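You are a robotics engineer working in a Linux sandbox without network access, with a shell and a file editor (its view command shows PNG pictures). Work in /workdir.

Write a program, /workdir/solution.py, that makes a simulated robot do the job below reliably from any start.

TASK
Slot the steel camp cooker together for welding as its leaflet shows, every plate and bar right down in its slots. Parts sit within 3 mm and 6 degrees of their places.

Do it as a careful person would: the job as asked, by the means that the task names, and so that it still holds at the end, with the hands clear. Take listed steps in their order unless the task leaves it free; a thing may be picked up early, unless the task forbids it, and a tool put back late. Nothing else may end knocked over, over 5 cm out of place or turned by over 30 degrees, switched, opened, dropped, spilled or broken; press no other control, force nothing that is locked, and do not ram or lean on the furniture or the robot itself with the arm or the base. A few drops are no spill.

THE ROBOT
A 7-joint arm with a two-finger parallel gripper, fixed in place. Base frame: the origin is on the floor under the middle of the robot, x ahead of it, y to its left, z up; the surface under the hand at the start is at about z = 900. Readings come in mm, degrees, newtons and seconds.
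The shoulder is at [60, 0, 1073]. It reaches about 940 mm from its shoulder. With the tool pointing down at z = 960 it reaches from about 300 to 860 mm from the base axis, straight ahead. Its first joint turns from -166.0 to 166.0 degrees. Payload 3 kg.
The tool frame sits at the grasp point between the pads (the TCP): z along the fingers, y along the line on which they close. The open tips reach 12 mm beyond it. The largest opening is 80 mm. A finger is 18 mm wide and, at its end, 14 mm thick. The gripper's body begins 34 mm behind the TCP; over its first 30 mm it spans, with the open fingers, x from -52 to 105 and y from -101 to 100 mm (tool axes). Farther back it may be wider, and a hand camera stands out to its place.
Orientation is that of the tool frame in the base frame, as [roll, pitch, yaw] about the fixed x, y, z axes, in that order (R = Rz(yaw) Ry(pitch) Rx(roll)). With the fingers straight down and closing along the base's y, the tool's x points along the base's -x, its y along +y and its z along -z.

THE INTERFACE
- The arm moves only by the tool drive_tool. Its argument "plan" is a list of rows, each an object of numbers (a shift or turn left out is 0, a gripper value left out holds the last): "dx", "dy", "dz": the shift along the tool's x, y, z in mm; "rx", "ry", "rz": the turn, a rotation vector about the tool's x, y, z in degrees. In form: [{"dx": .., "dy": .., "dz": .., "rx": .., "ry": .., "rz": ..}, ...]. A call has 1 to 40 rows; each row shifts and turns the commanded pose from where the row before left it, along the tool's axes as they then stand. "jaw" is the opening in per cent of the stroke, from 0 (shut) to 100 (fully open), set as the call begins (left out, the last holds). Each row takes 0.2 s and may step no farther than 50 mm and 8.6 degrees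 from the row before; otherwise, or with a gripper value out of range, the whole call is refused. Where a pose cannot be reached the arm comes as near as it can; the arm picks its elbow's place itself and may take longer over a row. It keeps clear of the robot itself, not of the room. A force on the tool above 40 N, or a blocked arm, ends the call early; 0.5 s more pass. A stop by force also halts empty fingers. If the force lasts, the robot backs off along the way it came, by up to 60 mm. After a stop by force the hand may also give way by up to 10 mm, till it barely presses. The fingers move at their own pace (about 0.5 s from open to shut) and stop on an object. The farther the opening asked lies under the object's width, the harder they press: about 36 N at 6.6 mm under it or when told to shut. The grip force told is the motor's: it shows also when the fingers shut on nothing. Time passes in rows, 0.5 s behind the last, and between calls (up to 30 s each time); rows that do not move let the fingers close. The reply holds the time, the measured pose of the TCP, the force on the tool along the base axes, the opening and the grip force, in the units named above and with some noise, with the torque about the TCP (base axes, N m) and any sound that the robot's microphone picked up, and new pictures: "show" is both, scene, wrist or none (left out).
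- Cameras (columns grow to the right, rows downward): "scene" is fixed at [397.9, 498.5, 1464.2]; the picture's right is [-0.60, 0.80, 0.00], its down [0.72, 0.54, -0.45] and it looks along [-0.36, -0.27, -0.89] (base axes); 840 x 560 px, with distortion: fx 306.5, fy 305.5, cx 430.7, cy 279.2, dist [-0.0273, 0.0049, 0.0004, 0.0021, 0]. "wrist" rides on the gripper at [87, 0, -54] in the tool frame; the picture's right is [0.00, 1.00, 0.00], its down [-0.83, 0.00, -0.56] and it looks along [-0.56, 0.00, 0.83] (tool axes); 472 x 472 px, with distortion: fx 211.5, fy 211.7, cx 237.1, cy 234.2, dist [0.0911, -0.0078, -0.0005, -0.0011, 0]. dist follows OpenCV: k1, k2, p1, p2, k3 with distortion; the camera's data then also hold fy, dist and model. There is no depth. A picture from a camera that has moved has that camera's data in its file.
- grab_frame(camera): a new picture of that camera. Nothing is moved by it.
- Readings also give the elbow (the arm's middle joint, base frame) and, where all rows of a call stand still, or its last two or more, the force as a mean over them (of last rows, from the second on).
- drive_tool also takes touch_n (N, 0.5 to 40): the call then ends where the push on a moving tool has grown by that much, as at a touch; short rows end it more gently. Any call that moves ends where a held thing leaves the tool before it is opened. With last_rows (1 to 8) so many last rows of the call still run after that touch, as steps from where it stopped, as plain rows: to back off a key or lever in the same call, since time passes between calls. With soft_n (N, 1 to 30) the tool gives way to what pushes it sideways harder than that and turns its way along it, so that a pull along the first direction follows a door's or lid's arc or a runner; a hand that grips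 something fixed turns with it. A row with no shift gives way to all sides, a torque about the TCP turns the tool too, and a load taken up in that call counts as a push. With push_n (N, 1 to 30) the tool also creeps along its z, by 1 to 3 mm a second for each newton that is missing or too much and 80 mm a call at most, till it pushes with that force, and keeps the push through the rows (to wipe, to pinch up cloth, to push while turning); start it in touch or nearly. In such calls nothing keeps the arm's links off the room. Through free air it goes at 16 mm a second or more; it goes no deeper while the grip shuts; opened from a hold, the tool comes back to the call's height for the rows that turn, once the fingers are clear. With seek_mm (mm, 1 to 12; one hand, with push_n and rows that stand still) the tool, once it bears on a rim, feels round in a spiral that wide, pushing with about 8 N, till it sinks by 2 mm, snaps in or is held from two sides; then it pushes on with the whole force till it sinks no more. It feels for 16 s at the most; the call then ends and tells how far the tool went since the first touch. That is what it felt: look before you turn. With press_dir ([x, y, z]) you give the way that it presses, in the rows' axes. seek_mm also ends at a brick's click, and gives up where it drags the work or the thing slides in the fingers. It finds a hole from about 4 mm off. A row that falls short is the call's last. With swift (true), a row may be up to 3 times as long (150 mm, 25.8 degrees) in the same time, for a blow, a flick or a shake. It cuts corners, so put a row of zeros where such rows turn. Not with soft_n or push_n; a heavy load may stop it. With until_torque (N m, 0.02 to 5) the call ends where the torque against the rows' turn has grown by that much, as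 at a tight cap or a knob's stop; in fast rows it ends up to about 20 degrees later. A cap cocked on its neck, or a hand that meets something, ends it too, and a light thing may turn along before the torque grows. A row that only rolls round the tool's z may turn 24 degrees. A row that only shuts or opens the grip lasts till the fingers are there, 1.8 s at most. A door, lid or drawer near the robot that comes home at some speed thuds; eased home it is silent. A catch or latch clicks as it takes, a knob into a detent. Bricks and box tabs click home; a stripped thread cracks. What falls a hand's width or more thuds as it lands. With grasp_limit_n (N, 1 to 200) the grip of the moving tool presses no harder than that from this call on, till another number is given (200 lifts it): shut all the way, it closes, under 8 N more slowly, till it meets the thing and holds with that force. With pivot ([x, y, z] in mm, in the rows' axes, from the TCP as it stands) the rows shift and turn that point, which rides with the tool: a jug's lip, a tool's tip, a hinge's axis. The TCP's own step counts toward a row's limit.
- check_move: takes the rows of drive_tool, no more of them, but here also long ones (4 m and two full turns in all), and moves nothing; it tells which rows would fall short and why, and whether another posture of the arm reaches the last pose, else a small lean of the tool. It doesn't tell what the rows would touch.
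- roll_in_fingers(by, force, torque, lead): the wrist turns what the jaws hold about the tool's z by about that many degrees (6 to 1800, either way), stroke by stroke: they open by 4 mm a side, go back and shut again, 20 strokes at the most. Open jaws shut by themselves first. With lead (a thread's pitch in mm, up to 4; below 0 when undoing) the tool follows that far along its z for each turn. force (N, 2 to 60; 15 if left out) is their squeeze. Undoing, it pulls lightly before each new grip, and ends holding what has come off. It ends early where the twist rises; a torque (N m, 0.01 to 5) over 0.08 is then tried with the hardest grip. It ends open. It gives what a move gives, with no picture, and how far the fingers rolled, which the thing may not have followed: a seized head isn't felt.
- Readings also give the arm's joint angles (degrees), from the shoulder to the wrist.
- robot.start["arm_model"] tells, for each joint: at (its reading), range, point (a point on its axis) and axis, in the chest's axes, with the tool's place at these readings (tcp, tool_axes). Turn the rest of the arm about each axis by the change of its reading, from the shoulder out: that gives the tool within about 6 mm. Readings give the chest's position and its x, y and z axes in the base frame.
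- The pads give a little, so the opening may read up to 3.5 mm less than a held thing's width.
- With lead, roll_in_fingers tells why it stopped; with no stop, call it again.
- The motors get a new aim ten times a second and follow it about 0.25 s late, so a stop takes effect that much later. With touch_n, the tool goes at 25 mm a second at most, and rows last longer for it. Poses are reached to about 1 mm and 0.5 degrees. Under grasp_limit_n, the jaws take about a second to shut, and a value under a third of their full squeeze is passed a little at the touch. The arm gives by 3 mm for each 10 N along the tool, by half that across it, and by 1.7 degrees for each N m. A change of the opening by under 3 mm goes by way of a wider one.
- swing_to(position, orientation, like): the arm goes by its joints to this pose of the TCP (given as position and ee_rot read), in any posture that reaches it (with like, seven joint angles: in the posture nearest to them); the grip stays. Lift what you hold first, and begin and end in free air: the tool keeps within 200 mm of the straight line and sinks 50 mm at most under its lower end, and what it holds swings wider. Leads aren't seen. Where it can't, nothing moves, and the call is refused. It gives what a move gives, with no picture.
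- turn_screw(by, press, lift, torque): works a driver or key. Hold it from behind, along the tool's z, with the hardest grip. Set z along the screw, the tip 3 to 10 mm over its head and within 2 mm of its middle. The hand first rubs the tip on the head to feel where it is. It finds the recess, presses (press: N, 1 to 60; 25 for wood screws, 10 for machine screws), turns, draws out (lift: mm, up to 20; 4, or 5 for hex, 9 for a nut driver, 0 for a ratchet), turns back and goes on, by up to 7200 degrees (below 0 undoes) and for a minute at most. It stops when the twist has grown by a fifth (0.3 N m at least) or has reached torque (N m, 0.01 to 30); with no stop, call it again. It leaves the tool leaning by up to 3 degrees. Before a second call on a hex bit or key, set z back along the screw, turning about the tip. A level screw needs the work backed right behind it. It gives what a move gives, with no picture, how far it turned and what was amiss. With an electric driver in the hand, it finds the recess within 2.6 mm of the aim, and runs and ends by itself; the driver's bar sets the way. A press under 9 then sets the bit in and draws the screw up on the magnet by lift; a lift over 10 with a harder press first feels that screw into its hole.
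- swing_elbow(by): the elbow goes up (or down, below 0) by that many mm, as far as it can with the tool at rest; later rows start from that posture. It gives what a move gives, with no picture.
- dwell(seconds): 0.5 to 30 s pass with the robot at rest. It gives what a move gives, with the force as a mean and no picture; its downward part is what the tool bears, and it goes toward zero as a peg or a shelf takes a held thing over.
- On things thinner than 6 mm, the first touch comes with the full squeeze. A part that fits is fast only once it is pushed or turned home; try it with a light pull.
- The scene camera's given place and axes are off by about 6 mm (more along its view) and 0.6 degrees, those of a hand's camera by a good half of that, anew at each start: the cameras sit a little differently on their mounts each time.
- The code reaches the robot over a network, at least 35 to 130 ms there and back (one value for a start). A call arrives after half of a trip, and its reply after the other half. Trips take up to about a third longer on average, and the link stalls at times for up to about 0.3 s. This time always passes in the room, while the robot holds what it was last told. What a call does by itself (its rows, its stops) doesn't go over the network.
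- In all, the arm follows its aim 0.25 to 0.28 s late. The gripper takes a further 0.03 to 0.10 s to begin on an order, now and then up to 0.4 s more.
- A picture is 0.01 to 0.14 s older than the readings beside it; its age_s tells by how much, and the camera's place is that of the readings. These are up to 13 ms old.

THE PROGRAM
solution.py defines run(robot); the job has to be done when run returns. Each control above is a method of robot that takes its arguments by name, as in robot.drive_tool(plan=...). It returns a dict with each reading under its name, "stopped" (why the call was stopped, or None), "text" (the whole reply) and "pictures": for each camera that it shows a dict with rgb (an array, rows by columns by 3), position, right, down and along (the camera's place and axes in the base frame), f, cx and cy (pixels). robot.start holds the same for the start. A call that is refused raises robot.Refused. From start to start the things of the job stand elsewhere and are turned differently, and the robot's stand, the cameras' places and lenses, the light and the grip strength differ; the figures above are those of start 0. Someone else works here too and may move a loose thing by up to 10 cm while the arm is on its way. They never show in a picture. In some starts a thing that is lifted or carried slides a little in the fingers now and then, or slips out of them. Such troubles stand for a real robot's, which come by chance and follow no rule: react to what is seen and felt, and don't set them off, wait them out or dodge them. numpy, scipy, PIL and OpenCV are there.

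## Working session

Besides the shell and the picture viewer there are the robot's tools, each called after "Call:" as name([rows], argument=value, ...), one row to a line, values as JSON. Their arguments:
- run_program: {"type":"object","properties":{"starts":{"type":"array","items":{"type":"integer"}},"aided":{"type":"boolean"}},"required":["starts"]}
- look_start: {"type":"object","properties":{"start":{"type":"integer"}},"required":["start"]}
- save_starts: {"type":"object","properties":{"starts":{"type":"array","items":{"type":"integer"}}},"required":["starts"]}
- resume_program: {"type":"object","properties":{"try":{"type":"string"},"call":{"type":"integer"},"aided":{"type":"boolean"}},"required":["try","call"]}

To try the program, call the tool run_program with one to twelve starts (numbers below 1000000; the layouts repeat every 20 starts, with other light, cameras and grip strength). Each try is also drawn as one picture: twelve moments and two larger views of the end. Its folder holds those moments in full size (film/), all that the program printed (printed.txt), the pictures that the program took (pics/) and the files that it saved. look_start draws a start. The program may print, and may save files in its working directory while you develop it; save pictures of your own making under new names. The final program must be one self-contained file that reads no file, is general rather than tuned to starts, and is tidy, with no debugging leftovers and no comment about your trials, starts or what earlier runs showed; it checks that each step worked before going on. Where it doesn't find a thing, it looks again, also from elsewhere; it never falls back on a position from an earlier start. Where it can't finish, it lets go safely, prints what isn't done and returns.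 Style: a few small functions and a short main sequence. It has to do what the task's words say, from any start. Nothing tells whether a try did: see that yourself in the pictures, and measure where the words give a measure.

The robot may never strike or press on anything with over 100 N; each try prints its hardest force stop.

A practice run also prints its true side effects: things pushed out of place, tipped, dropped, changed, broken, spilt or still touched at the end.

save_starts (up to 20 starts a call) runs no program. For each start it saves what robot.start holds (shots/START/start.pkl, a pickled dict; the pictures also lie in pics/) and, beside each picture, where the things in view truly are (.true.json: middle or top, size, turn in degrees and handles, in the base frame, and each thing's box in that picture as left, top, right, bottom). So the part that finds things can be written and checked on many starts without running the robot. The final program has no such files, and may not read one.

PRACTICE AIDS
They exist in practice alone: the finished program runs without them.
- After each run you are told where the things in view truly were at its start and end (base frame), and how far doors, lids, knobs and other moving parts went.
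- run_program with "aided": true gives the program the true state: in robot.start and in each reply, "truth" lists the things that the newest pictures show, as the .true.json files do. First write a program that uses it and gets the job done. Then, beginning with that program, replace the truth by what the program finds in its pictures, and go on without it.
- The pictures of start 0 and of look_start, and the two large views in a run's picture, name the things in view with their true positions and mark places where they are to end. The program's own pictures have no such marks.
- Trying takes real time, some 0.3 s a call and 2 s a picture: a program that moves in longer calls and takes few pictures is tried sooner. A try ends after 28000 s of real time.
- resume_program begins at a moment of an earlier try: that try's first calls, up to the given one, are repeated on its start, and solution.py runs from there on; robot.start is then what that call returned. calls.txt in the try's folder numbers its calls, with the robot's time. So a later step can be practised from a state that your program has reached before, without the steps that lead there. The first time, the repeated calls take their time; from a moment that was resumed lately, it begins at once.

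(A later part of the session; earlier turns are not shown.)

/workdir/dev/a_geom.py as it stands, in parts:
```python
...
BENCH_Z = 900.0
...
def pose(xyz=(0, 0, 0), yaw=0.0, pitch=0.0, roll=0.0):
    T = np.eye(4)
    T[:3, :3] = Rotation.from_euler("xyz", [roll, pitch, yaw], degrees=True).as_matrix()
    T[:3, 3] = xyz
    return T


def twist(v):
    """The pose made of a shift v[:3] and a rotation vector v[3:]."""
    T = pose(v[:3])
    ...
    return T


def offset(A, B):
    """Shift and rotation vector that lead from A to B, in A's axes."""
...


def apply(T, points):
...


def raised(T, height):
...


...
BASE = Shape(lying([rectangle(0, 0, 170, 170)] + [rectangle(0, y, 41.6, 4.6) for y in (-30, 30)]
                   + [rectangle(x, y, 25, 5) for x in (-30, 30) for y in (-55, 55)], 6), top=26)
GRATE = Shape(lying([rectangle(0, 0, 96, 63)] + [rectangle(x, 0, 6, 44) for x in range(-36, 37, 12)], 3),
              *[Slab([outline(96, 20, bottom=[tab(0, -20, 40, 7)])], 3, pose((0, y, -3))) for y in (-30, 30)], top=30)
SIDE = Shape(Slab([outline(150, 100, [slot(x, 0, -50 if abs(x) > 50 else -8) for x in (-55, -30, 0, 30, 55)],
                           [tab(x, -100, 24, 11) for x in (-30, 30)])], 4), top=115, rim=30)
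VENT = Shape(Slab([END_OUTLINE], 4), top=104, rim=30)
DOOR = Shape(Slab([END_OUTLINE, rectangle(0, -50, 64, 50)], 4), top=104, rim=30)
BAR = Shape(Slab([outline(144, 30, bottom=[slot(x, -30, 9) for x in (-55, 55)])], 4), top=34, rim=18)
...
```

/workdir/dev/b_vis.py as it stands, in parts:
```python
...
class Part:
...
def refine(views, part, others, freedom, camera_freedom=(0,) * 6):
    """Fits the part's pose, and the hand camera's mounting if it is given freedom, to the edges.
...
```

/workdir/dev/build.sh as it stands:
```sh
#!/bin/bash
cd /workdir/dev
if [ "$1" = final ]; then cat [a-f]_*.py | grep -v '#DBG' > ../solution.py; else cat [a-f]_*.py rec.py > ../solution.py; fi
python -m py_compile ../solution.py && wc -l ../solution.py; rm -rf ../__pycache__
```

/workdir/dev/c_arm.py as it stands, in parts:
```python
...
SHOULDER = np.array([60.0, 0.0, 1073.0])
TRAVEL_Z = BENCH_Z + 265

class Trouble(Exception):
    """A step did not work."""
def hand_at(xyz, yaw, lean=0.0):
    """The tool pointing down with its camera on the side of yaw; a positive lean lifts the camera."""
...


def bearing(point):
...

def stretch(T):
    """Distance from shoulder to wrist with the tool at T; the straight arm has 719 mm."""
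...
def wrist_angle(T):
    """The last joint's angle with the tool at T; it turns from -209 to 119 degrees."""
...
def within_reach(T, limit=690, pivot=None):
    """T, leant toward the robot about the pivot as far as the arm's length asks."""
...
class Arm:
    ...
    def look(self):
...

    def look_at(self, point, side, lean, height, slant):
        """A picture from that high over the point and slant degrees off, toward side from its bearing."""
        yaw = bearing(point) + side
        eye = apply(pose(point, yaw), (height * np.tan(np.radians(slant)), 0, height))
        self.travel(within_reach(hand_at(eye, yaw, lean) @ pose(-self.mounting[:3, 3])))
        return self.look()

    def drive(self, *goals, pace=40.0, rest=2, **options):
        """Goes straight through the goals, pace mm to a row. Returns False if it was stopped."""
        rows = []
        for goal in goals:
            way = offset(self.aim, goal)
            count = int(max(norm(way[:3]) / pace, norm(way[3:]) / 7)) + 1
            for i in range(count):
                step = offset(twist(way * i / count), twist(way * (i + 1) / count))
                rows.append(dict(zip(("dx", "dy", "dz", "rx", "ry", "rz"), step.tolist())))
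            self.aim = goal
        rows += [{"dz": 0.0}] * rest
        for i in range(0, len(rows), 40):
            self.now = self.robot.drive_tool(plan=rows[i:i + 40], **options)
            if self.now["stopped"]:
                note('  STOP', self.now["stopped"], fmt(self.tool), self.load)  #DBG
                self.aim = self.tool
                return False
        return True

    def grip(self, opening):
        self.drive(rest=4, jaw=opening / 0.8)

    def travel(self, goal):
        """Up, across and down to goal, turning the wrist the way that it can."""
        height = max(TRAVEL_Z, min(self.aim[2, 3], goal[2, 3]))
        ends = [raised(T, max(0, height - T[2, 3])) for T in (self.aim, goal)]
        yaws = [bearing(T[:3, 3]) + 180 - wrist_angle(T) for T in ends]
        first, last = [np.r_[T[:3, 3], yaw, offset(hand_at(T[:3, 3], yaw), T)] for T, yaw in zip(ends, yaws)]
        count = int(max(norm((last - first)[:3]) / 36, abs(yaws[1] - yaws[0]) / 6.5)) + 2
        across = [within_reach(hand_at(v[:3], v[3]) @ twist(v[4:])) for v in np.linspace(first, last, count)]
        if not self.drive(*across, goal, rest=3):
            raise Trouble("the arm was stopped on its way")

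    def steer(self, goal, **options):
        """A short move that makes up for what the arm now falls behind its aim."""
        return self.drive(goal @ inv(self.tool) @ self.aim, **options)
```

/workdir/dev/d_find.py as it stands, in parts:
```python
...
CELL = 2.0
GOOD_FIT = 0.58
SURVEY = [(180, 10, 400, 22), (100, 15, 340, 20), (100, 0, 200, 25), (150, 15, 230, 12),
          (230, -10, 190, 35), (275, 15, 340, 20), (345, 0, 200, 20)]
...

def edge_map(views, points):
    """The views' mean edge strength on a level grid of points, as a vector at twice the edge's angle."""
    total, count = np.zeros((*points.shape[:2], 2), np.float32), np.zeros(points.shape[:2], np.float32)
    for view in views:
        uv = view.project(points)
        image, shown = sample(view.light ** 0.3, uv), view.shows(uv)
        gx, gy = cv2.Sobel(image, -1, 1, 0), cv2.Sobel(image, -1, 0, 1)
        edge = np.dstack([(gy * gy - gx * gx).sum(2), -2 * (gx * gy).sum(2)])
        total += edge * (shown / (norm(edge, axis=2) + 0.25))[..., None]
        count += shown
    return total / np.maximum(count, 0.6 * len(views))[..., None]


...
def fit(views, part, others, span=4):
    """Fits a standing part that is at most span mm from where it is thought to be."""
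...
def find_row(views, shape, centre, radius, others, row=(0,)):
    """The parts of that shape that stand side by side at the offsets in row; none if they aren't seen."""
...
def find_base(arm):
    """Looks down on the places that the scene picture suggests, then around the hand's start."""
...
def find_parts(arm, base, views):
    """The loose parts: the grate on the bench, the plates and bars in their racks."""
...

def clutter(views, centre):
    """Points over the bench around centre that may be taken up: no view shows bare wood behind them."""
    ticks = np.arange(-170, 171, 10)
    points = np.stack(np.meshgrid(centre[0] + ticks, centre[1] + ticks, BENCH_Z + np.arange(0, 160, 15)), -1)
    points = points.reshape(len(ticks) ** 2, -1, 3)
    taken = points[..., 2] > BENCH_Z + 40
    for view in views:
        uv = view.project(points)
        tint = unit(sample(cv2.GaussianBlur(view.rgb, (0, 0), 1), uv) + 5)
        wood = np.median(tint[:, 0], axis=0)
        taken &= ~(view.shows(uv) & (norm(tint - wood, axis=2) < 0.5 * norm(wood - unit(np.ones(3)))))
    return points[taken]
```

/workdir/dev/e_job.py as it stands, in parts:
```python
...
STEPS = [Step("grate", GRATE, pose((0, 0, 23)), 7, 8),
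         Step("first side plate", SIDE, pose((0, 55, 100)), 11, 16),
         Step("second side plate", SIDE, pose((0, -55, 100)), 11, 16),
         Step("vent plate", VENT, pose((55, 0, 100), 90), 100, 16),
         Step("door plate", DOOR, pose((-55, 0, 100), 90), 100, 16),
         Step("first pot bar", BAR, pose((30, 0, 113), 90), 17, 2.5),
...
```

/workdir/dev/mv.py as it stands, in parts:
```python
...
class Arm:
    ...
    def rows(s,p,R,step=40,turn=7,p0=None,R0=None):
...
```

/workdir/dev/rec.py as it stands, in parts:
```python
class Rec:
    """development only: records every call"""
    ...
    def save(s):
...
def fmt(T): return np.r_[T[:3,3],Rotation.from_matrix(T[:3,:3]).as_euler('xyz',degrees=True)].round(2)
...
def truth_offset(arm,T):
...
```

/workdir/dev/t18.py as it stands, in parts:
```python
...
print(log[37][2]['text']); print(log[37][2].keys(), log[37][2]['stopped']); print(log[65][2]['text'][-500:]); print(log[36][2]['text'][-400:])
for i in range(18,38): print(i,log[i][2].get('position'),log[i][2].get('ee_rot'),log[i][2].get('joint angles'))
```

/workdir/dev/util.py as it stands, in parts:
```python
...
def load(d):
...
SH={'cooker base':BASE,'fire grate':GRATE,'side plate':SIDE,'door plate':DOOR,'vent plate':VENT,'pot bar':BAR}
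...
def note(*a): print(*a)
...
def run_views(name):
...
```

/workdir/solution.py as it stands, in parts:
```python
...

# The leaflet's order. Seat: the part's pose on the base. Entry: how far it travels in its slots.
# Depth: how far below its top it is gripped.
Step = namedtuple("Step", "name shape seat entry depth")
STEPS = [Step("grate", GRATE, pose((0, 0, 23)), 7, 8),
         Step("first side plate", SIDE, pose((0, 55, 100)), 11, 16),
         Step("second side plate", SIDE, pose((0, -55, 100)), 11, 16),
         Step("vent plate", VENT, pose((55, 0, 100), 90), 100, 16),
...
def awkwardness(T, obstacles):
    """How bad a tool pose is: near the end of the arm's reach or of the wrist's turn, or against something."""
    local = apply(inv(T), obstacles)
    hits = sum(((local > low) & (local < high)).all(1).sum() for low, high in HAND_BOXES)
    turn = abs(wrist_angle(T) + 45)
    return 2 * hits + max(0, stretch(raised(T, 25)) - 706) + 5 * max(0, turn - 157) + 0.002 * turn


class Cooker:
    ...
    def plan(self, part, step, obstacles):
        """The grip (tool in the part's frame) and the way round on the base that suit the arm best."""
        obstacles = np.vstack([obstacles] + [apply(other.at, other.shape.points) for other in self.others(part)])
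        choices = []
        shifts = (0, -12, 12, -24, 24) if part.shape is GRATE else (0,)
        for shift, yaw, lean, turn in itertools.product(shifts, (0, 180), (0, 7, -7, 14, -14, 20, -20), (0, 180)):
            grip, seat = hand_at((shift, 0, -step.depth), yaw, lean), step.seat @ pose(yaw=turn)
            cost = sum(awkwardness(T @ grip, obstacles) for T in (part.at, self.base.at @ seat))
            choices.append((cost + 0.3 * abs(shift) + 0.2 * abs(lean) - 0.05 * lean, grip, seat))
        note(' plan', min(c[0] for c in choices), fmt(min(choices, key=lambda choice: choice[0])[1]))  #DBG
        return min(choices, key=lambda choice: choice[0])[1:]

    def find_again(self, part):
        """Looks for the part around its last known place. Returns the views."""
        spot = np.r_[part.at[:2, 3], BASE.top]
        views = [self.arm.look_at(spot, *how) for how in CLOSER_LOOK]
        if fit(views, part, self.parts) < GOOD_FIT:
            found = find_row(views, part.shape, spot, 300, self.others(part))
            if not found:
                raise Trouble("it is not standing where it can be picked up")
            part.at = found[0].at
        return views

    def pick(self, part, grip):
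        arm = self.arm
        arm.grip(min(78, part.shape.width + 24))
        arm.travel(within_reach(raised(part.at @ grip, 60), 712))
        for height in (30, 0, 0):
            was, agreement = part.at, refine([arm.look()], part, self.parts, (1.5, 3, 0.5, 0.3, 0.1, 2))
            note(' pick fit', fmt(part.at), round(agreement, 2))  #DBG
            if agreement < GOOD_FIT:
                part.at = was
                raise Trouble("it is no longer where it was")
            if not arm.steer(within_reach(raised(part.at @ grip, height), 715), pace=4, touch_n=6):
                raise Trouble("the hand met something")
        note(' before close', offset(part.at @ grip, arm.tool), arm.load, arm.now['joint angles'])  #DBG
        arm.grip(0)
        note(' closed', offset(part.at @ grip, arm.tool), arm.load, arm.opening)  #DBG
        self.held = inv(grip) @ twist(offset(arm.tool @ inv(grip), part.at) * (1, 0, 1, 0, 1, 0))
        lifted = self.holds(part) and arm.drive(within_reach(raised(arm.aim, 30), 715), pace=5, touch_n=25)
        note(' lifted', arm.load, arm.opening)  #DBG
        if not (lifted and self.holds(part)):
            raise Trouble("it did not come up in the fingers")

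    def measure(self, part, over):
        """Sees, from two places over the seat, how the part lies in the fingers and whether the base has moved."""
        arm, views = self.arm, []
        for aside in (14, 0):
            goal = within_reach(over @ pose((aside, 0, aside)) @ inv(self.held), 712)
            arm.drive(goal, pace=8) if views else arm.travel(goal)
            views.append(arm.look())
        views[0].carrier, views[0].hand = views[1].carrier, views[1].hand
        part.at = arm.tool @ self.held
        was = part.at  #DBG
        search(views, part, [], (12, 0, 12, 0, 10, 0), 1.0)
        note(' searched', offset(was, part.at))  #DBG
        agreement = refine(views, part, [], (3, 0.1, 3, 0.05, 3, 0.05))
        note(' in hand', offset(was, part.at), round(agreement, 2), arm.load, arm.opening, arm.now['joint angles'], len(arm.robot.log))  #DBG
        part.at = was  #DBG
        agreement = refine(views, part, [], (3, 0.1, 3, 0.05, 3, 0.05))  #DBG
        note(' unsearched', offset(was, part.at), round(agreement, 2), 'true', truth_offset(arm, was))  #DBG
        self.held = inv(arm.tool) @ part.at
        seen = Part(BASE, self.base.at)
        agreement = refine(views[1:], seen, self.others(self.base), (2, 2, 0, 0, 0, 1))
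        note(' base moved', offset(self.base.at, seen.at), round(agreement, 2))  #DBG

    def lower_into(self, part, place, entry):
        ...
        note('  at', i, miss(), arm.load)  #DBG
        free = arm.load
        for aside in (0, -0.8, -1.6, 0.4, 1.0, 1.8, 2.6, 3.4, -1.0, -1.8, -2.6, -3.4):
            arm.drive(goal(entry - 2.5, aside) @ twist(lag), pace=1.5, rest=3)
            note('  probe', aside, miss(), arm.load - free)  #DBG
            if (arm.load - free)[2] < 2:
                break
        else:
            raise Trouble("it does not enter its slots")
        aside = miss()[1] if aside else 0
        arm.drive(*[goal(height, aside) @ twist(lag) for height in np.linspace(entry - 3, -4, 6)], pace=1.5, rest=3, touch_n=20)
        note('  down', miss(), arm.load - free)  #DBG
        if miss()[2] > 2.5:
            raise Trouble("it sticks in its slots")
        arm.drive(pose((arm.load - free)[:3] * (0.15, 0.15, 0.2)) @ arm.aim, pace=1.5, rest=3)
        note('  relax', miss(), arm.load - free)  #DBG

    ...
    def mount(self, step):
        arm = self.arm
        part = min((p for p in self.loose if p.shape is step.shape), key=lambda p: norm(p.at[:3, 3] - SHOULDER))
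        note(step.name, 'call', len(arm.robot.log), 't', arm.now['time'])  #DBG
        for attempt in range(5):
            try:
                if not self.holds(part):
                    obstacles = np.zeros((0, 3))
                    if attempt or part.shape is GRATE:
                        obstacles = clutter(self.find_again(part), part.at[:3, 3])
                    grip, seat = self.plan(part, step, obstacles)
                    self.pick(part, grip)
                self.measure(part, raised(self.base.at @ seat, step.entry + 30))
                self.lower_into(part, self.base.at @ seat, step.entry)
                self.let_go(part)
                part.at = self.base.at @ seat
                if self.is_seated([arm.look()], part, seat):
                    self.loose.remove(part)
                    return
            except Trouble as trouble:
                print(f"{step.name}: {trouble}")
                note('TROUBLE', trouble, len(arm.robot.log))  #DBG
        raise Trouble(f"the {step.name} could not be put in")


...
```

```bash
cd /workdir/dev && cat > t22.py <<'E'
from util import *
for name in ('008_start1','008_start11','008_start8','008_start6'):
    log,I,B=run_views(name); L=open('/workdir/runs/'+name+'/notes.txt').read().split('\n'); print(name)
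    seen=0
    for l in L:
        for s in STEPS:
            if l.startswith(s.name+' call'): step=s; seen=0
        if l.startswith(' plan'):
            g=np.array(re.findall(r'\[(.*?)\]',l)[0].split(),float); grip=pose(g[:3],*g[:2:-1])
        if l.startswith(' closed'):
            c=np.array(re.findall(r'\[(.*?)\]',l)[0].split(),float); held=inv(grip@twist(c*(1,0,1,0,1,0)))
        if l.startswith(' in hand') and not seen:
            seen=1
            k=int(l.split()[-1])-1; ks=[j for j in I if j<=k][-2:]; vs=[I[j] for j in ks]
            vs[0].carrier,vs[0].hand=vs[1].carrier,vs[1].hand
            was=vs[1].carrier@held; out=[]; t=time.time()
            tr=min([t for t in vs[1].truth if t['name'] in SH and t['name']!='cooker base'],key=lambda t:norm(apply(inv(was),t['centre'])+(0,0,SH[t['name']].height/2)))
            for dz in range(0,-31,-5):
                p=Part(step.shape,was@pose((0,0,dz))); a=refine(vs,p,[],(0.5,0.1,5,0.05,0.2,0.05)); o=offset(was,p.at); out.append(f'{o[2]:6.1f}/{a:.2f}')
            print(step.name[:14].ljust(14),int(g[4]),' '.join(out),'true',(apply(inv(was),tr['centre'])[2]+step.shape.height/2).round(1),round(time.time()-t,1))
E
python t22.py
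```

```text
008_start1
grate          -14   -0.2/0.77   -4.8/0.14   -9.2/0.22  -13.4/0.17  -18.4/0.14  -24.4/0.23  -27.9/0.19 true -1.2 0.5
first side pla 0   -0.6/0.96   -4.0/0.62   -9.4/0.56  -14.9/0.48  -19.3/0.48  -24.5/0.41  -29.0/0.34 true -2.7 0.3
second side pl 0   -0.0/0.45   -5.4/0.53  -10.6/0.64  -15.6/0.94  -18.9/0.67  -24.9/0.58  -29.1/0.56 true -16.7 0.3
008_start11
grate          -20    0.1/0.77   -5.4/0.17   -9.5/0.13  -14.0/0.19  -21.0/0.15  -26.9/0.17  -31.9/0.24 true 0.1 0.4
first side pla 0    0.1/0.90   -5.4/0.56   -9.6/0.54  -15.9/0.46  -20.2/0.42  -25.6/0.42  -28.8/0.38 true 0.7 0.2
second side pl 0   -0.0/0.96   -5.4/0.60  -10.3/0.54  -15.2/0.50  -19.5/0.49  -26.1/0.46  -29.3/0.44 true 0.1 0.2
vent plate     -20    1.8/0.86    1.1/0.84    0.9/0.83    0.5/0.85   -2.4/0.62  -23.3/0.34  -30.0/0.36 true -0.0 0.1
008_start8
grate          20   -0.1/0.76   -5.1/0.34  -10.1/0.19  -14.6/0.19  -20.5/0.19  -25.6/0.14  -30.2/0.13 true -1.1 0.4
first side pla 0   -0.7/0.89   -3.9/0.63   -9.5/0.51  -14.5/0.47  -20.6/0.46  -24.6/0.40  -29.5/0.41 true -1.6 0.2
second side pl 0   -0.1/0.91   -3.8/0.61  -10.6/0.49  -15.3/0.45  -19.3/0.43  -23.7/0.37  -29.7/0.31 true -1.6 0.2
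vent plate     -20    0.6/0.76    0.4/0.80    0.2/0.79    0.1/0.76   -0.1/0.79  -23.4/0.15  -29.8/0.12 true -1.7 0.2
door plate     0    0.1/0.84    0.1/0.85    0.2/0.82  -12.2/0.45  -18.1/0.43  -23.6/0.41  -30.4/0.38 true -0.8 0.2
first pot bar  0    0.6/0.75    0.6/0.75   -5.3/0.23  -12.8/0.17  -19.0/0.12  -26.3/0.15  -32.6/0.19 true -0.6 0.1
second pot bar 0    1.1/0.77    1.1/0.71   -1.7/0.31  -11.9/0.17  -18.2/0.11  -25.8/0.16  -32.0/0.20 true 0.1 0.2
third pot bar  0    1.2/0.75    1.1/0.73   -7.4/0.19  -15.4/0.16  -17.4/0.16  -26.3/0.17  -32.5/0.17 true 0.1 0.2
008_start6
grate          -20    0.1/0.69   -4.8/0.16  -10.3/0.14  -14.9/0.15  -19.5/0.17  -25.2/0.22  -30.0/0.24 true 0.6 0.4
first side pla 0    0.1/0.86   -5.1/0.53   -9.8/0.53  -15.3/0.46  -20.3/0.41  -24.5/0.35  -29.9/0.35 true 0.0 0.2
second side pl 0   -0.8/0.91   -5.8/0.52  -10.9/0.46  -15.6/0.42  -21.6/0.37  -26.0/0.36  -31.5/0.34 true -0.8 0.2
vent plate     -14    0.1/0.64   -0.2/0.65   -0.5/0.63   -0.8/0.67  -19.0/0.29  -24.9/0.24  -28.7/0.26 true -0.4 0.2
door plate     0    0.9/0.84    0.8/0.85   -0.0/0.82  -13.6/0.54  -20.3/0.47  -26.3/0.43  -31.7/0.46 true 0.0 0.2
first pot bar  0    1.3/0.88    1.1/0.91    0.1/0.87  -11.0/0.26  -17.3/0.23  -26.8/0.25  -29.5/0.20 true 1.3 0.2
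second pot bar 0    1.4/0.90    0.1/0.80   -1.0/0.73   -9.0/0.26  -18.4/0.18  -26.9/0.20  -32.3/0.20 true 1.3 0.1
third pot bar  -7    0.9/0.89   -0.5/0.84   -0.7/0.87   -1.2/0.82  -16.0/0.26  -26.0/0.19  -30.0/0.22 true 1.2 0.2
```

```bash
cd /workdir/dev && cp -r /workdir/dev /workdir/dev_bak1 2>/dev/null; rm -rf /workdir/dev_bak1/shots; python - <<'E'
s=open('c_arm.py').read()
s=s.replace("TRAVEL_Z = BENCH_Z + 265","TRAVEL_Z = BENCH_Z + 290")
a=s.index("    def look_at("); b=s.index("    def drive(")
s=s[:a]+'''    def look_at(self, point, eye, side, lean):
        """A picture from eye: so far beyond, left of and over the point. Side is the hand's yaw from its bearing."""
        eye = apply(pose(point, bearing(point)), eye)
        self.travel(within_reach(hand_at(eye, bearing(point) + side, lean) @ pose(-self.mounting[:3, 3])))
        return self.look()

    def arrived(self, reply):
        self.now = reply
        if reply["stopped"] or any(key.startswith("out of reach") for key in reply):
            note('  STOP', [k + str(v) for k, v in reply.items() if k.startswith(('stopped ', 'out of'))][:1], fmt(self.tool), self.load)  #DBG
            self.aim = self.tool
            return False
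        return True

'''+s[b:]
a=s.index("        for i in range(0, len(rows), 40):"); b=s.index("    def grip(")
s=s[:a]+'''        return all(self.arrived(self.robot.drive_tool(plan=rows[i:i + 40], **options)) for i in range(0, len(rows), 40))

    def swing(self, goal):
        """Goes to goal by the joints, ending with the elbow up. Returns False if it was stopped."""
        angles = Rotation.from_matrix(goal[:3, :3]).as_euler("xyz", degrees=True)
        posture = [bearing(goal[:3, 3]), 15, 0, 90, 0, 75, wrist_angle(goal)]
        try:
            reply = self.robot.swing_to(position=goal[:3, 3].tolist(), orientation=angles.tolist(),
                                        like=[float(angle) for angle in posture])
        except self.robot.Refused as refusal:
            raise Trouble(f"the arm cannot get there: {refusal}")
        self.aim = goal
        return self.arrived(reply)

'''+s[b:]
a=s.index("    def travel("); b=s.index("    def steer(")
s=s[:a]+'''    def travel(self, goal):
        """Straight up, across, and straight down to goal."""
        first, last = [within_reach(raised(T, max(0, TRAVEL_Z - T[2, 3]))) for T in (self.aim, goal)]
        if not (self.drive(first, rest=0) and self.swing(last) and self.drive(goal, rest=3)):
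            raise Trouble("the arm was stopped on its way")

'''+s[b:]
open('c_arm.py','w').write(s)

s=open('d_find.py').read()
a=s.index("SURVEY ="); b=s.index("def edge_map")
s=s[:a]+'''SURVEY = [((-160, 0, 400), 180, 10), ((-20, 120, 340), 100, 15), ((-15, 90, 200), 100, 0), ((-40, 25, 230), 150, 15),
          ((-85, -100, 190), 230, -10), ((10, -125, 340), 275, 15), ((70, -20, 200), 345, 0)]
CLOSER_LOOK = [((-100, 0, 350), 180, 8), ((0, 110, 350), 180, 22), ((100, 0, 350), 180, 36), ((0, -110, 350), 180, 22)]


'''+s[b:]
a=s.index("def clutter")
s=s[:a]+'''def clutter(views, centre):
    """Points around centre, at the height of the hand, on or under edges that all the views agree on."""
    ticks, heights = np.arange(-190, 190, CELL), BENCH_Z + np.arange(50, 165, 4)
    layers = [np.dstack(np.meshgrid(centre[0] + ticks, centre[1] + ticks, [z])) for z in heights]
    points = np.vstack([layer[norm(edge_map(views, layer), axis=2) > 0.62] for layer in layers])
    points = np.unique(np.round(points[norm((points - centre)[:, :2], axis=1) > 60] / 8) * 8, axis=0)
    return np.vstack([points - (0, 0, drop) for drop in (0, 25, 50)])
'''
open('d_find.py','w').write(s)
E
cat > e_job.py <<'E'


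# ---------------------------------------------------------------- the job

# The leaflet's order. Seat: the part's pose on the base. Entry: how far it travels in its slots.
# Depth: how far below its top it is gripped at most.
Step = namedtuple("Step", "name shape seat entry depth")
STEPS = [Step("grate", GRATE, pose((0, 0, 23)), 7, 8),
         Step("first side plate", SIDE, pose((0, 55, 100)), 11, 24),
         Step("second side plate", SIDE, pose((0, -55, 100)), 11, 24),
         Step("vent plate", VENT, pose((55, 0, 100), 90), 100, 24),
         Step("door plate", DOOR, pose((-55, 0, 100), 90), 100, 24),
         Step("first pot bar", BAR, pose((30, 0, 113), 90), 17, 2.5),
         Step("second pot bar", BAR, pose((0, 0, 113), 90), 17, 2.5),
         Step("third pot bar", BAR, pose((-30, 0, 113), 90), 17, 2.5)]

# Palm, wrist and camera with a margin, as corners of boxes in the tool frame.
HAND_BOXES = [((-36, -110, -105), (36, 110, -33)), ((-60, -55, -200), (60, 55, -55)), ((30, -32, -105), (126, 32, -38))]


def awkwardness(T, obstacles):
    """How bad a tool pose is: near the end of the arm's reach or of the wrist's turn, or against something."""
    local = apply(inv(T), obstacles)
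    hits = sum(((local > low) & (local < high)).all(1).sum() for low, high in HAND_BOXES)
    turn = abs(wrist_angle(T) + 45)
    return 2 * hits + max(0, stretch(raised(T, 25)) - 706) + 5 * max(0, turn - 157) + 0.002 * turn


class Insertion:
    """Lowers a held part into the slots at its place. Held is the part's pose in the tool frame."""

    def __init__(self, arm, shape, held, place, entry):
        self.arm, self.held, self.place, self.entry = arm, held, place, entry
        self.foot = pose((0, 0, -shape.height))
        self.lag, self.weight = offset(arm.tool, arm.aim), arm.load

    @property
    def miss(self):
        return offset(self.place @ self.foot, self.arm.tool @ self.held @ self.foot)

    @property
    def push(self):
        return (self.arm.load - self.weight)[:3]

    def move(self, *shifts, pace=1.5, touch_n=18):
        mouth = apply(self.place @ self.foot, (0, 0, self.entry))
        goals = [within_reach(self.place @ pose(shift) @ inv(self.held), 713, mouth) for shift in shifts]
        return self.arm.drive(*[goal @ twist(self.lag) for goal in goals], pace=pace, rest=3, touch_n=touch_n)

    def line_up(self):
        """Bobs over the slots, making up for the arm's lag, till the part's foot is right over them."""
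        for i, height in enumerate((15, 10, 6, 9, 6, 9, 6, 9, 6, 9, 6)):
            if not self.move((0, 0, self.entry + height), pace=3, touch_n=6):
                raise Trouble("it met something over its slots")
            x, y, _, _, _, yaw = abs(self.miss)
            if i > 1 and x < 0.8 and y + 0.7 * yaw < 0.4:
                break
            self.lag += 0.6 * (offset(self.arm.tool, self.arm.aim) - self.lag)
        self.weight = self.arm.load
        note('  at', i, self.miss, self.weight)  #DBG

    def feel(self, level):
        """Slides the part about under a light push till it sinks. Returns where it did."""
        for x, way in itertools.product((0, 2.5, -2.5, 5, -5), (-1, 1)):
            self.move((*self.miss[:2], level + 2), (x, 0, level + 2))
            for y in way * np.array([0.3, 1, 2, 3, 4, 5]):
                self.move((x, y, level - 2.5))
                note('  probe', x, y, self.miss, self.push)  #DBG
                if self.push[2] < 3 and self.miss[2] < level - 1.3:
                    return self.miss[:2]
        raise Trouble("it does not enter its slots")

    def seat(self):
        self.line_up()
        shift = (0, 0)
        for _ in range(6):
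            self.move(*[(*shift, height) for height in np.linspace(self.miss[2], -6, 6)], touch_n=7)
            note('  down', self.miss, self.push)  #DBG
            if self.miss[2] < 4.5:
                self.move((*self.miss[:2], self.miss[2] - 4))
                note('  press', self.miss, self.push)  #DBG
                self.arm.drive(pose(self.push * (0.15, 0.15, 0.2)) @ self.arm.aim, pace=1.5, rest=3)
                note('  relax', self.miss, self.push)  #DBG
                return
            shift = self.feel(self.miss[2])
        raise Trouble("it sticks in its slots")


class Cooker:
    def __init__(self, arm):
        self.arm, self.held, self.home, self.bumps = arm, None, None, []
        self.base, views = find_base(arm)
        if apply(inv(self.base.at), SHOULDER)[0] > 0:
            self.base.at = self.base.at @ pose(yaw=180)
        self.parts = [self.base, *find_parts(arm, self.base, views)]
        self.mounted = {}

    def others(self, part):
        return [other for other in self.parts if other is not part]

    def holds(self, part):
        return self.held is not None and abs(self.arm.opening - part.shape.width) < 2

    def look_around(self, part):
        return [self.arm.look_at(np.r_[part.at[:2, 3], BASE.top], *how) for how in CLOSER_LOOK]

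    def find_again(self, views, part):
        if fit(views, part, self.parts) < GOOD_FIT:
            found = find_row(views, part.shape, part.at[:3, 3], 300, self.others(part))
            if not found:
                raise Trouble("it is not standing where it can be picked up")
            part.at = found[0].at

    def plan(self, part, step, obstacles):
        """The grip (tool in the part's frame) and the way round on the base that suit the arm best."""
        obstacles = np.vstack(obstacles + [apply(other.at, other.shape.points) for other in self.others(part)])
        choices = []
        shifts = (0, -12, 12, -24, 24) if part.shape is GRATE else (0,)
        for shift, yaw, lean, turn in itertools.product(shifts, (0, 180), (0, 7, -7, 14, -14, 20, -20), (0, 180)):
            grip = hand_at((shift, 0, -min(step.depth, 24 - 0.4 * abs(lean))), yaw, lean)
            seat, palm = step.seat @ pose(yaw=turn), apply(part.at @ grip, (20, 0, -80))
            cost = sum(awkwardness(T @ grip, obstacles) for T in (part.at, self.base.at @ seat))
            cost += sum(2 * max(0, 40 - norm((palm - apply(bump, (20, 0, -80)))[:2])) for bump in self.bumps)
            choices.append((cost + 0.3 * abs(shift) + 0.2 * abs(lean) - 0.05 * lean, grip, seat))
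        note(' plan', min(c[0] for c in choices), fmt(min(choices, key=lambda choice: choice[0])[1]))  #DBG
        return min(choices, key=lambda choice: choice[0])[1:]

    def pick(self, part, grip):
        arm = self.arm
        arm.grip(min(78, part.shape.width + 24))
        arm.travel(within_reach(raised(part.at @ grip, max(60, BENCH_Z + 150 - part.at[2, 3])), 712))
        for height in (30, 0, 0):
            was, agreement = part.at, refine([arm.look()], part, self.parts, (1.5, 3, 0.5, 0.3, 0.1, 2))
            note(' pick fit', fmt(part.at), round(agreement, 2))  #DBG
            if agreement < GOOD_FIT - 0.1:
                part.at = was
                raise Trouble("it is no longer where it was")
            if not arm.steer(within_reach(raised(part.at @ grip, height), 715), pace=4, touch_n=5):
                self.bumps.append(arm.tool)
                raise Trouble("the hand met something")
        note(' before close', offset(part.at @ grip, arm.tool), arm.load, arm.now['joint angles'])  #DBG
        arm.grip(0)
        note(' closed', offset(part.at @ grip, arm.tool), arm.load, arm.opening)  #DBG
        self.held, self.home = inv(grip) @ twist(offset(arm.tool @ inv(grip), part.at) * (1, 0, 1, 0, 1, 0)), part.at
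        lifted = self.holds(part) and arm.drive(within_reach(raised(arm.aim, 30), 715), pace=5, touch_n=25)
        note(' lifted', arm.load, arm.opening)  #DBG
        if not (lifted and self.holds(part)):
            raise Trouble("it did not come up in the fingers")

    def carry(self, part, over, doubt):
        """Takes the part to a pose over its place and sees how it lies in the fingers. Returns the last view."""
        arm, views = self.arm, []
        for aside in (14, 0):
            goal = within_reach(over @ pose((aside, 0, aside)) @ inv(self.held), 712)
            arm.drive(goal, pace=5, touch_n=6) if views else arm.travel(goal)
            views.append(arm.look())
        if not self.holds(part):
            raise Trouble("it slipped out of the fingers")
        views[0].carrier, views[0].hand = views[1].carrier, views[1].hand
        guesses = [Part(part.shape, arm.tool @ self.held @ pose((0, 0, -slid))) for slid in np.arange(0, 33, 2.5)]
        agreement = [refine(views, guess, [], (0.5 * doubt, 0.1, 2, 0.05, 0.2 * doubt, 0.05)) for guess in guesses]
        agreement[0] += 0.05
        was = self.held  #DBG
        self.held = inv(arm.tool) @ guesses[np.argmax(agreement)].at
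        note(' in hand', offset(was, self.held), round(max(agreement), 2), 'true', truth_offset(arm, arm.tool @ was), arm.opening, arm.now['joint angles'], len(arm.robot.log))  #DBG
        return views[1]

    def put_in(self, part, seat, entry, doubt):
        view = self.carry(part, raised(self.base.at @ seat, entry + 30), doubt)
        seen, carried = Part(BASE, self.base.at), Part(part.shape, self.arm.tool @ self.held)
        agreement = refine([view], seen, [carried, *self.mounted.values()], (2, 2, 0, 0, 0, 0.1))
        note(' base moved', offset(self.base.at, seen.at), round(agreement, 2))  #DBG
        across = offset(self.base.at @ seat, seen.at @ seat)[1] * (agreement > GOOD_FIT)
        Insertion(self.arm, part.shape, self.held, self.base.at @ seat @ pose((0, 0.7 * across, 0)), entry).seat()
        self.let_go(part)

    def let_go(self, part):
        part.at, self.held = self.arm.tool @ self.held, None
        self.arm.grip(part.shape.width + 8)
        self.arm.drive(within_reach(raised(self.arm.aim, 50), 715), pace=8)

    def put_back(self, part):
        shape = part.shape
        entry = shape.rim - shape.top + shape.height
        self.carry(part, raised(self.home, entry + 30), 1)
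        try:
            Insertion(self.arm, shape, self.held, self.home, entry).seat()
        finally:
            self.let_go(part)

    def is_seated(self, views, part, step):
        seen = Part(part.shape, self.base.at @ step.seat)
        agreement = refine(views, seen, self.others(part), (2, 2, 2, 2, 2, 2))
        error = offset(self.base.at @ step.seat, seen.at)
        note(' placed', error, round(agreement, 2))  #DBG
        return agreement > GOOD_FIT and norm(error[:3]) < 2.5 and norm(error[3:]) < 4

    def mount(self, step):
        loose = [part for part in self.parts if part.shape is step.shape and part not in self.mounted.values()]
        part = min(loose, key=lambda part: norm(part.at[:3, 3] - SHOULDER))
        note(step.name, 'call', len(self.arm.robot.log), 't', self.arm.now['time'])  #DBG
        for attempt in range(6):
            try:
                doubt = 5 if self.holds(part) else 1
                if not self.holds(part):
                    obstacles = []
                    if attempt or part.shape is GRATE:
                        views = self.look_around(part)
                        if attempt and self.is_seated(views, part, step):
                            break
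                        self.find_again(views, part)
                        obstacles = [clutter(views, part.at[:3, 3])] if part.shape is GRATE else []
                    grip, seat = self.plan(part, step, obstacles)
                    self.pick(part, grip)
                self.put_in(part, seat, step.entry, doubt)
                if self.is_seated([self.arm.look()], part, step):
                    break
            except Trouble as trouble:
                print(f"{step.name}: {trouble}")
                note('TROUBLE', trouble, len(self.arm.robot.log))  #DBG
        else:
            if self.holds(part):
                self.put_back(part)
            raise Trouble(f"the {step.name} could not be put in")
        self.mounted[step.name] = part


def run(robot):
    robot = Rec(robot)  #DBG
    try:
        arm = Arm(robot)
        cooker = Cooker(arm)
        for step in STEPS:
            cooker.mount(step)
        views = cooker.look_around(cooker.base)
        note('final')  #DBG
        print([cooker.is_seated(views, cooker.mounted[step.name], step) for step in STEPS])
    except Trouble as trouble:
        print(trouble)
    finally:  #DBG
        robot.save()  #DBG
E
./build.sh
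```

```text
830 ../solution.py
```

Call:
run_program(starts=[1,15], aided=true)

```text
start 1: the program crashed; ended at 46 s after 29 calls; force stops 0; side effects: none; picture: runs/009_start1/film.png
truly, at the start (base frame, mm): cooker base middle [396.0, 414.0, 913.0], turned 53.0 degrees; fire grate middle [641.0, 188.0, 915.0], turned 121.0 degrees; side plate middle [267.0, 549.0, 960.0], turned -45.0 degrees; side plate middle [309.0, 592.0, 960.0], turned -45.0 degrees; door plate middle [352.0, 634.0, 954.0], turned -45.0 degrees; vent plate middle [394.0, 677.0, 954.0], turned -45.0 degrees; pot bar middle [603.0, 334.0, 919.0], turned -45.0 degrees; pot bar middle [638.0, 369.0, 919.0], turned -45.0 degrees; pot bar middle [673.0, 404.0, 919.0], turned -45.0 degrees
truly, at the end (base frame, mm): cooker base middle [396.0, 414.0, 913.0], turned 53.0 degrees; side plate middle [267.0, 549.0, 960.0], turned -45.0 degrees; side plate middle [309.0, 592.0, 960.0], turned -45.0 degrees; door plate middle [352.0, 634.0, 954.0], turned -45.0 degrees; vent plate middle [394.0, 677.0, 954.0], turned -45.0 degrees; pot bar middle [603.0, 334.0, 919.0], turned -45.0 degrees; pot bar middle [638.0, 369.0, 919.0], turned -45.0 degrees; pot bar middle [673.0, 404.0, 919.0], turned -45.0 degrees; knurled lock nut middle [762.0, 203.0, 1021.0], turned -45.0 degrees; new grinding disc middle [762.0, 203.0, 1011.0], turned -45.0 degrees; burnt brush block middle [673.0, 114.0, 914.0], turned -45.0 degrees
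Traceback (most recent call last):
  File "solution.py", line 791, in run
    cooker = Cooker(arm)
  File "solution.py", line 654, in __init__
    self.parts = [self.base, *find_parts(arm, self.base, views)]
                              ~~~~~~~~~~^^^^^^^^^^^^^^^^^^^^^^^
  File "solution.py", line 539, in find_parts
    views = [arm.look_at(between, 180, 15, 170, slant) for slant in (0, 25)]
             ~~~~~~~~~~~^^^^^^^^^^^^^^^^^^^^^^^^^^^^^^
TypeError: Arm.look_at() takes 5 positional arguments but 6 were given

start 15: the program crashed; ended at 46 s after 29 calls; force stops 0; side effects: none; picture: runs/009_start15/film.png
truly, at the start (base frame, mm): cooker base middle [538.0, 463.0, 913.0], turned -51.0 degrees; fire grate middle [640.0, 138.0, 915.0], turned 175.0 degrees; side plate middle [302.0, 514.0, 960.0], turned -45.0 degrees; side plate middle [344.0, 556.0, 960.0], turned -45.0 degrees; door plate middle [387.0, 599.0, 954.0], turned -45.0 degrees; vent plate middle [429.0, 641.0, 954.0], turned -45.0 degrees; pot bar middle [638.0, 298.0, 919.0], turned -45.0 degrees; pot bar middle [673.0, 334.0, 919.0], turned -45.0 degrees; pot bar middle [709.0, 369.0, 919.0], turned -45.0 degrees
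truly, at the end (base frame, mm): cooker base middle [538.0, 463.0, 913.0], turned -51.0 degrees; fire grate middle [640.0, 138.0, 915.0], turned 175.0 degrees; side plate middle [302.0, 514.0, 960.0], turned -45.0 degrees; side plate middle [344.0, 556.0, 960.0], turned -45.0 degrees; door plate middle [387.0, 599.0, 954.0], turned -45.0 degrees; vent plate middle [429.0, 641.0, 954.0], turned -45.0 degrees; pot bar middle [638.0, 298.0, 919.0], turned -45.0 degrees; pot bar middle [673.0, 334.0, 919.0], turned -45.0 degrees; pot bar middle [709.0, 369.0, 919.0], turned -45.0 degrees; ear defenders middle [827.0, 544.0, 941.0], turned 45.0 degrees; cooker leaflet middle [822.0, 651.0, 1220.0], turned -45.0 degrees; knurled lock nut middle [797.0, 167.0, 1021.0], turned -45.0 degrees; new grinding disc middle [797.0, 167.0, 1011.0], turned -45.0 degrees
Traceback (most recent call last):
  File "solution.py", line 791, in run
    cooker = Cooker(arm)
  File "solution.py", line 654, in __init__
    self.parts = [self.base, *find_parts(arm, self.base, views)]
                              ~~~~~~~~~~^^^^^^^^^^^^^^^^^^^^^^^
  File "solution.py", line 539, in find_parts
    views = [arm.look_at(between, 180, 15, 170, slant) for slant in (0, 25)]
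             ~~~~~~~~~~~^^^^^^^^^^^^^^^^^^^^^^^^^^^^^^
TypeError: Arm.look_at() takes 5 positional arguments but 6 were given
```

```bash
cd /workdir/dev && sed -i 's/views = \[arm.look_at(between, 180, 15, 170, slant) for slant in (0, 25)\]/views = [arm.look_at(between, (-back, 0, 170), 180, 15) for back in (0, 80)]/' d_find.py && ./build.sh && cat > t23.py <<'E'
from util import *
log=load('/workdir/runs/'+sys.argv[1]); a,b=map(int,sys.argv[2:4])
for i,(n,kw,r) in enumerate(log):
    if a<=i<b and 'position' in r: print(i,n[:5],len(kw.get('plan',[])),r['time'],r['position'],r['ee_rot'],r['joint angles'],r['contact_force'],r['opening'],[k for k in r if k.startswith(('stopped ','out of','sound','heard'))],list(r['pictures']))
E
python t23.py 009_start1 0 30; cat ../runs/009_start1/notes.txt
```

```text
830 ../solution.py
0 start 0 0.0 [124.7, 375.5, 1169.6] [-180.0, 0.0, -180.0] [76.9, -32.5, 2.7, 135.6, 1.5, 76.8, 78.8] [-0.8, 0.3, -0.4] 80.2 [] ['scene', 'wrist']
2 drive 1 6.7 [125.0, 374.6, 1190.1] [-180.0, 0.0, -180.0] [76.5, -32.6, 2.9, 132.7, 1.6, 79.8, 78.6] [-0.4, 0.3, -0.3] 80.2 [] []
3 swing 0 9.3 [346.4, 351.8, 1258.3] [179.8, -10.0, -129.3] [50.2, -11.5, 0.5, 102.1, 0.3, 99.3, 0.0] [0.5, -0.2, 0.0] 80.2 [] []
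4 drive 4 10.7 [346.0, 352.1, 1258.3] [179.9, -9.9, -129.4] [50.2, -11.5, 0.6, 102.1, 0.2, 99.3, 0.1] [-0.2, -0.3, 0.0] 80.2 [] []
5 drive 1 11.4 [346.0, 352.1, 1258.3] [179.9, -9.9, -129.4] [50.2, -11.5, 0.6, 102.1, 0.2, 99.3, 0.1] [1.3, -1.3, 0.2] 80.2 [] ['wrist']
6 drive 1 13.7 [346.0, 352.1, 1258.3] [179.9, -9.9, -129.4] [50.2, -11.5, 0.6, 102.1, 0.2, 99.3, 0.1] [-0.1, 0.5, -0.2] 80.2 [] []
7 swing 0 16.3 [352.2, 437.0, 1191.2] [-180.0, -15.0, 150.7] [45.0, -5.5, 5.6, 107.5, 15.5, 81.0, 77.1] [-0.2, 0.2, -0.9] 80.2 [] []
8 drive 4 17.6 [352.7, 437.1, 1192.3] [-180.0, -15.0, 150.8] [45.0, -5.5, 5.6, 107.3, 15.5, 81.2, 76.9] [0.0, -0.1, -0.3] 80.2 [] []
9 drive 1 18.4 [352.7, 437.1, 1192.3] [-180.0, -15.0, 150.8] [45.0, -5.5, 5.6, 107.3, 15.5, 81.2, 76.9] [0.3, -0.2, 1.2] 80.2 [] ['wrist']
10 drive 1 19.2 [352.7, 437.1, 1192.3] [-180.0, -15.0, 150.8] [45.0, -5.5, 5.6, 107.3, 15.5, 81.2, 76.9] [-0.3, -0.9, 0.1] 80.2 [] []
11 swing 0 20.3 [393.1, 413.8, 1190.3] [180.0, -0.3, 150.7] [44.0, -5.8, 6.7, 107.6, 1.0, 78.2, 79.7] [0.0, 0.4, 0.1] 80.2 [] []
12 drive 6 22.1 [394.1, 413.5, 1071.7] [180.0, -0.3, 150.7] [43.3, -2.7, 7.6, 121.6, 0.7, 61.1, 79.8] [0.2, 0.1, 0.2] 80.2 [] []
13 drive 1 22.8 [394.1, 413.5, 1071.7] [180.0, -0.3, 150.7] [43.3, -2.7, 7.6, 121.6, 0.7, 61.1, 79.8] [0.0, 0.9, 0.0] 80.2 [] ['wrist']
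14 drive 3 24.0 [394.3, 413.3, 1189.4] [180.0, -0.3, 150.7] [42.4, -5.7, 8.1, 107.6, 1.1, 78.1, 79.5] [0.0, -0.5, -0.9] 80.2 [] []
15 swing 0 26.0 [416.8, 420.5, 1190.0] [-180.0, -14.8, -158.9] [40.2, 7.3, 7.5, 89.9, 5.7, 96.1, 26.7] [-1.0, -0.4, 0.1] 80.2 [] []
16 drive 6 27.8 [415.9, 419.9, 1082.2] [180.0, -14.8, -159.1] [39.9, 8.1, 8.0, 104.7, 5.6, 80.6, 25.5] [0.3, 0.2, 0.6] 80.2 [] []
17 drive 1 28.5 [415.8, 419.9, 1082.2] [180.0, -14.8, -159.1] [39.9, 8.1, 8.0, 104.7, 5.6, 80.6, 25.5] [1.2, -0.5, -0.2] 80.2 [] ['wrist']
18 drive 3 29.7 [417.4, 420.3, 1190.3] [-180.0, -14.7, -159.1] [39.3, 7.2, 8.5, 89.9, 5.6, 96.0, 26.9] [0.2, 0.4, -0.5] 80.2 [] []
19 swing 0 32.5 [400.8, 374.0, 1189.9] [179.8, 10.1, -79.3] [44.1, -13.7, 0.5, 117.8, 9.1, 70.6, -58.7] [-0.4, 0.1, 0.0] 80.2 [] []
20 drive 6 34.2 [400.1, 373.5, 1078.8] [179.8, 10.1, -79.4] [44.0, -10.3, 1.3, 130.7, 10.7, 54.4, -61.2] [-0.4, 0.3, -0.4] 80.2 [] []
21 drive 1 35.0 [400.1, 373.6, 1078.9] [179.8, 10.1, -79.4] [44.0, -10.3, 1.3, 130.7, 10.7, 54.4, -61.2] [-0.6, 1.1, 0.7] 80.2 [] ['wrist']
22 drive 3 36.1 [402.1, 372.7, 1189.6] [179.8, 10.1, -79.4] [43.0, -13.7, 1.3, 117.8, 9.3, 70.6, -59.0] [0.6, 0.3, -0.9] 80.2 [] []
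23 swing 0 37.7 [440.1, 377.9, 1192.1] [179.8, -14.8, -34.3] [45.1, -6.1, 4.5, 108.9, -14.7, 76.2, -92.6] [-0.4, 0.2, -0.2] 80.2 [] []
24 drive 4 39.0 [440.5, 377.4, 1192.2] [180.0, -14.8, -34.6] [45.1, -6.2, 4.5, 108.9, -14.7, 76.2, -92.5] [-0.3, -0.1, 0.4] 80.2 [] []
25 drive 1 39.8 [440.5, 377.4, 1192.2] [179.9, -14.8, -34.6] [45.1, -6.2, 4.5, 108.9, -14.7, 76.2, -92.5] [0.8, 0.1, 0.4] 80.2 [] ['wrist']
26 drive 1 40.6 [440.5, 377.4, 1192.2] [179.9, -14.8, -34.6] [45.1, -6.2, 4.5, 108.9, -14.7, 76.2, -92.5] [0.3, 0.4, 0.5] 80.2 [] []
27 swing 0 43.0 [385.7, 399.8, 1190.4] [180.0, -0.1, 35.8] [49.3, -8.5, 1.5, 110.7, 0.2, 77.8, -165.1] [0.1, -0.1, 0.0] 80.2 [] []
28 drive 6 44.8 [385.1, 399.4, 1072.4] [179.9, -0.1, 35.7] [48.7, -5.5, 2.1, 124.9, 0.2, 60.6, -164.9] [-0.4, -1.1, 0.6] 80.2 [] []
29 drive 1 45.6 [385.1, 399.4, 1072.6] [179.9, -0.1, 35.7] [48.7, -5.6, 2.1, 124.9, 0.2, 60.6, -164.9] [0.7, 1.2, -0.2] 80.2 [] ['wrist']
calib views 7
calib views 7
base [395.81 413.51 926.19  -0.    -0.   143.47] 0.83 [ 83.12   0.67 -50.02 -34.31   0.26  90.51]
 row [ 309.37  591.71 1015.34    0.18    0.02  134.97] 0.79
 row [ 394.29  676.66 1004.67   -0.      0.03  134.96] 0.74
 row [671.97 404.   934.38  -0.01  -0.04 135.02] 0.8
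 row [641.1  188.12 929.49   0.04  -0.06  31.47] 0.81
```

Call:
run_program(starts=[1,15], aided=true)

```text
start 1: the program ran to its end; ended at 578 s after 318 calls; force stops 0; side effects: none; picture: runs/010_start1/film.png
truly, at the start (base frame, mm): cooker base middle [396.0, 414.0, 913.0], turned 53.0 degrees; fire grate middle [641.0, 188.0, 915.0], turned 121.0 degrees; side plate middle [267.0, 549.0, 960.0], turned -45.0 degrees; side plate middle [309.0, 592.0, 960.0], turned -45.0 degrees; door plate middle [352.0, 634.0, 954.0], turned -45.0 degrees; vent plate middle [394.0, 677.0, 954.0], turned -45.0 degrees; pot bar middle [603.0, 334.0, 919.0], turned -45.0 degrees; pot bar middle [638.0, 369.0, 919.0], turned -45.0 degrees; pot bar middle [673.0, 404.0, 919.0], turned -45.0 degrees
truly, at the end (base frame, mm): cooker base middle [396.0, 414.0, 913.0], turned 53.0 degrees; fire grate middle [396.0, 414.0, 934.0], turned -127.0 degrees; side plate middle [428.0, 458.0, 971.0], turned -37.0 degrees; side plate middle [363.0, 370.0, 971.0], turned -37.0 degrees; door plate middle [351.0, 447.0, 976.0], turned -127.0 degrees; vent plate middle [439.0, 381.0, 976.0], turned -127.0 degrees; pot bar middle [420.0, 396.0, 1024.0], turned -126.0 degrees; pot bar middle [396.0, 414.0, 1024.0], turned -127.0 degrees; pot bar middle [738.0, 447.0, 902.0], turned -52.0 degrees; cooker leaflet middle [743.0, 740.0, 1220.0], turned -44.0 degrees; ear defenders middle [792.0, 580.0, 941.0], turned 45.0 degrees; knurled lock nut middle [762.0, 203.0, 1021.0], turned -45.0 degrees; new grinding disc middle [762.0, 203.0, 1011.0], turned -45.0 degrees
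third pot bar: the arm was stopped on its way
third pot bar: it is out of reach
third pot bar: it is out of reach
third pot bar: it is out of reach
third pot bar: it is out of reach
third pot bar: it is out of reach
the third pot bar could not be put in

start 15: the program ran to its end; ended at 563 s after 305 calls; force stops 0; side effects: none; picture: runs/010_start15/film.png
truly, at the start (base frame, mm): cooker base middle [538.0, 463.0, 913.0], turned -51.0 degrees; fire grate middle [640.0, 138.0, 915.0], turned 175.0 degrees; side plate middle [302.0, 514.0, 960.0], turned -45.0 degrees; side plate middle [344.0, 556.0, 960.0], turned -45.0 degrees; door plate middle [387.0, 599.0, 954.0], turned -45.0 degrees; vent plate middle [429.0, 641.0, 954.0], turned -45.0 degrees; pot bar middle [638.0, 298.0, 919.0], turned -45.0 degrees; pot bar middle [673.0, 334.0, 919.0], turned -45.0 degrees; pot bar middle [709.0, 369.0, 919.0], turned -45.0 degrees
truly, at the end (base frame, mm): cooker base middle [538.0, 463.0, 913.0], turned -51.0 degrees; fire grate middle [538.0, 462.0, 934.0], turned 129.0 degrees; side plate middle [503.0, 505.0, 971.0], turned -140.0 degrees; side plate middle [573.0, 420.0, 971.0], turned -140.0 degrees; door plate middle [496.0, 428.0, 976.0], turned -51.0 degrees; vent plate middle [580.0, 498.0, 976.0], turned -51.0 degrees; pot bar middle [561.0, 482.0, 1024.0], turned -51.0 degrees; pot bar middle [538.0, 462.0, 1024.0], turned -51.0 degrees; pot bar middle [515.0, 444.0, 1024.0], turned -51.0 degrees; cooker leaflet middle [822.0, 651.0, 1220.0], turned -45.0 degrees; ear defenders middle [827.0, 544.0, 941.0], turned 45.0 degrees
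it is out of reach
```

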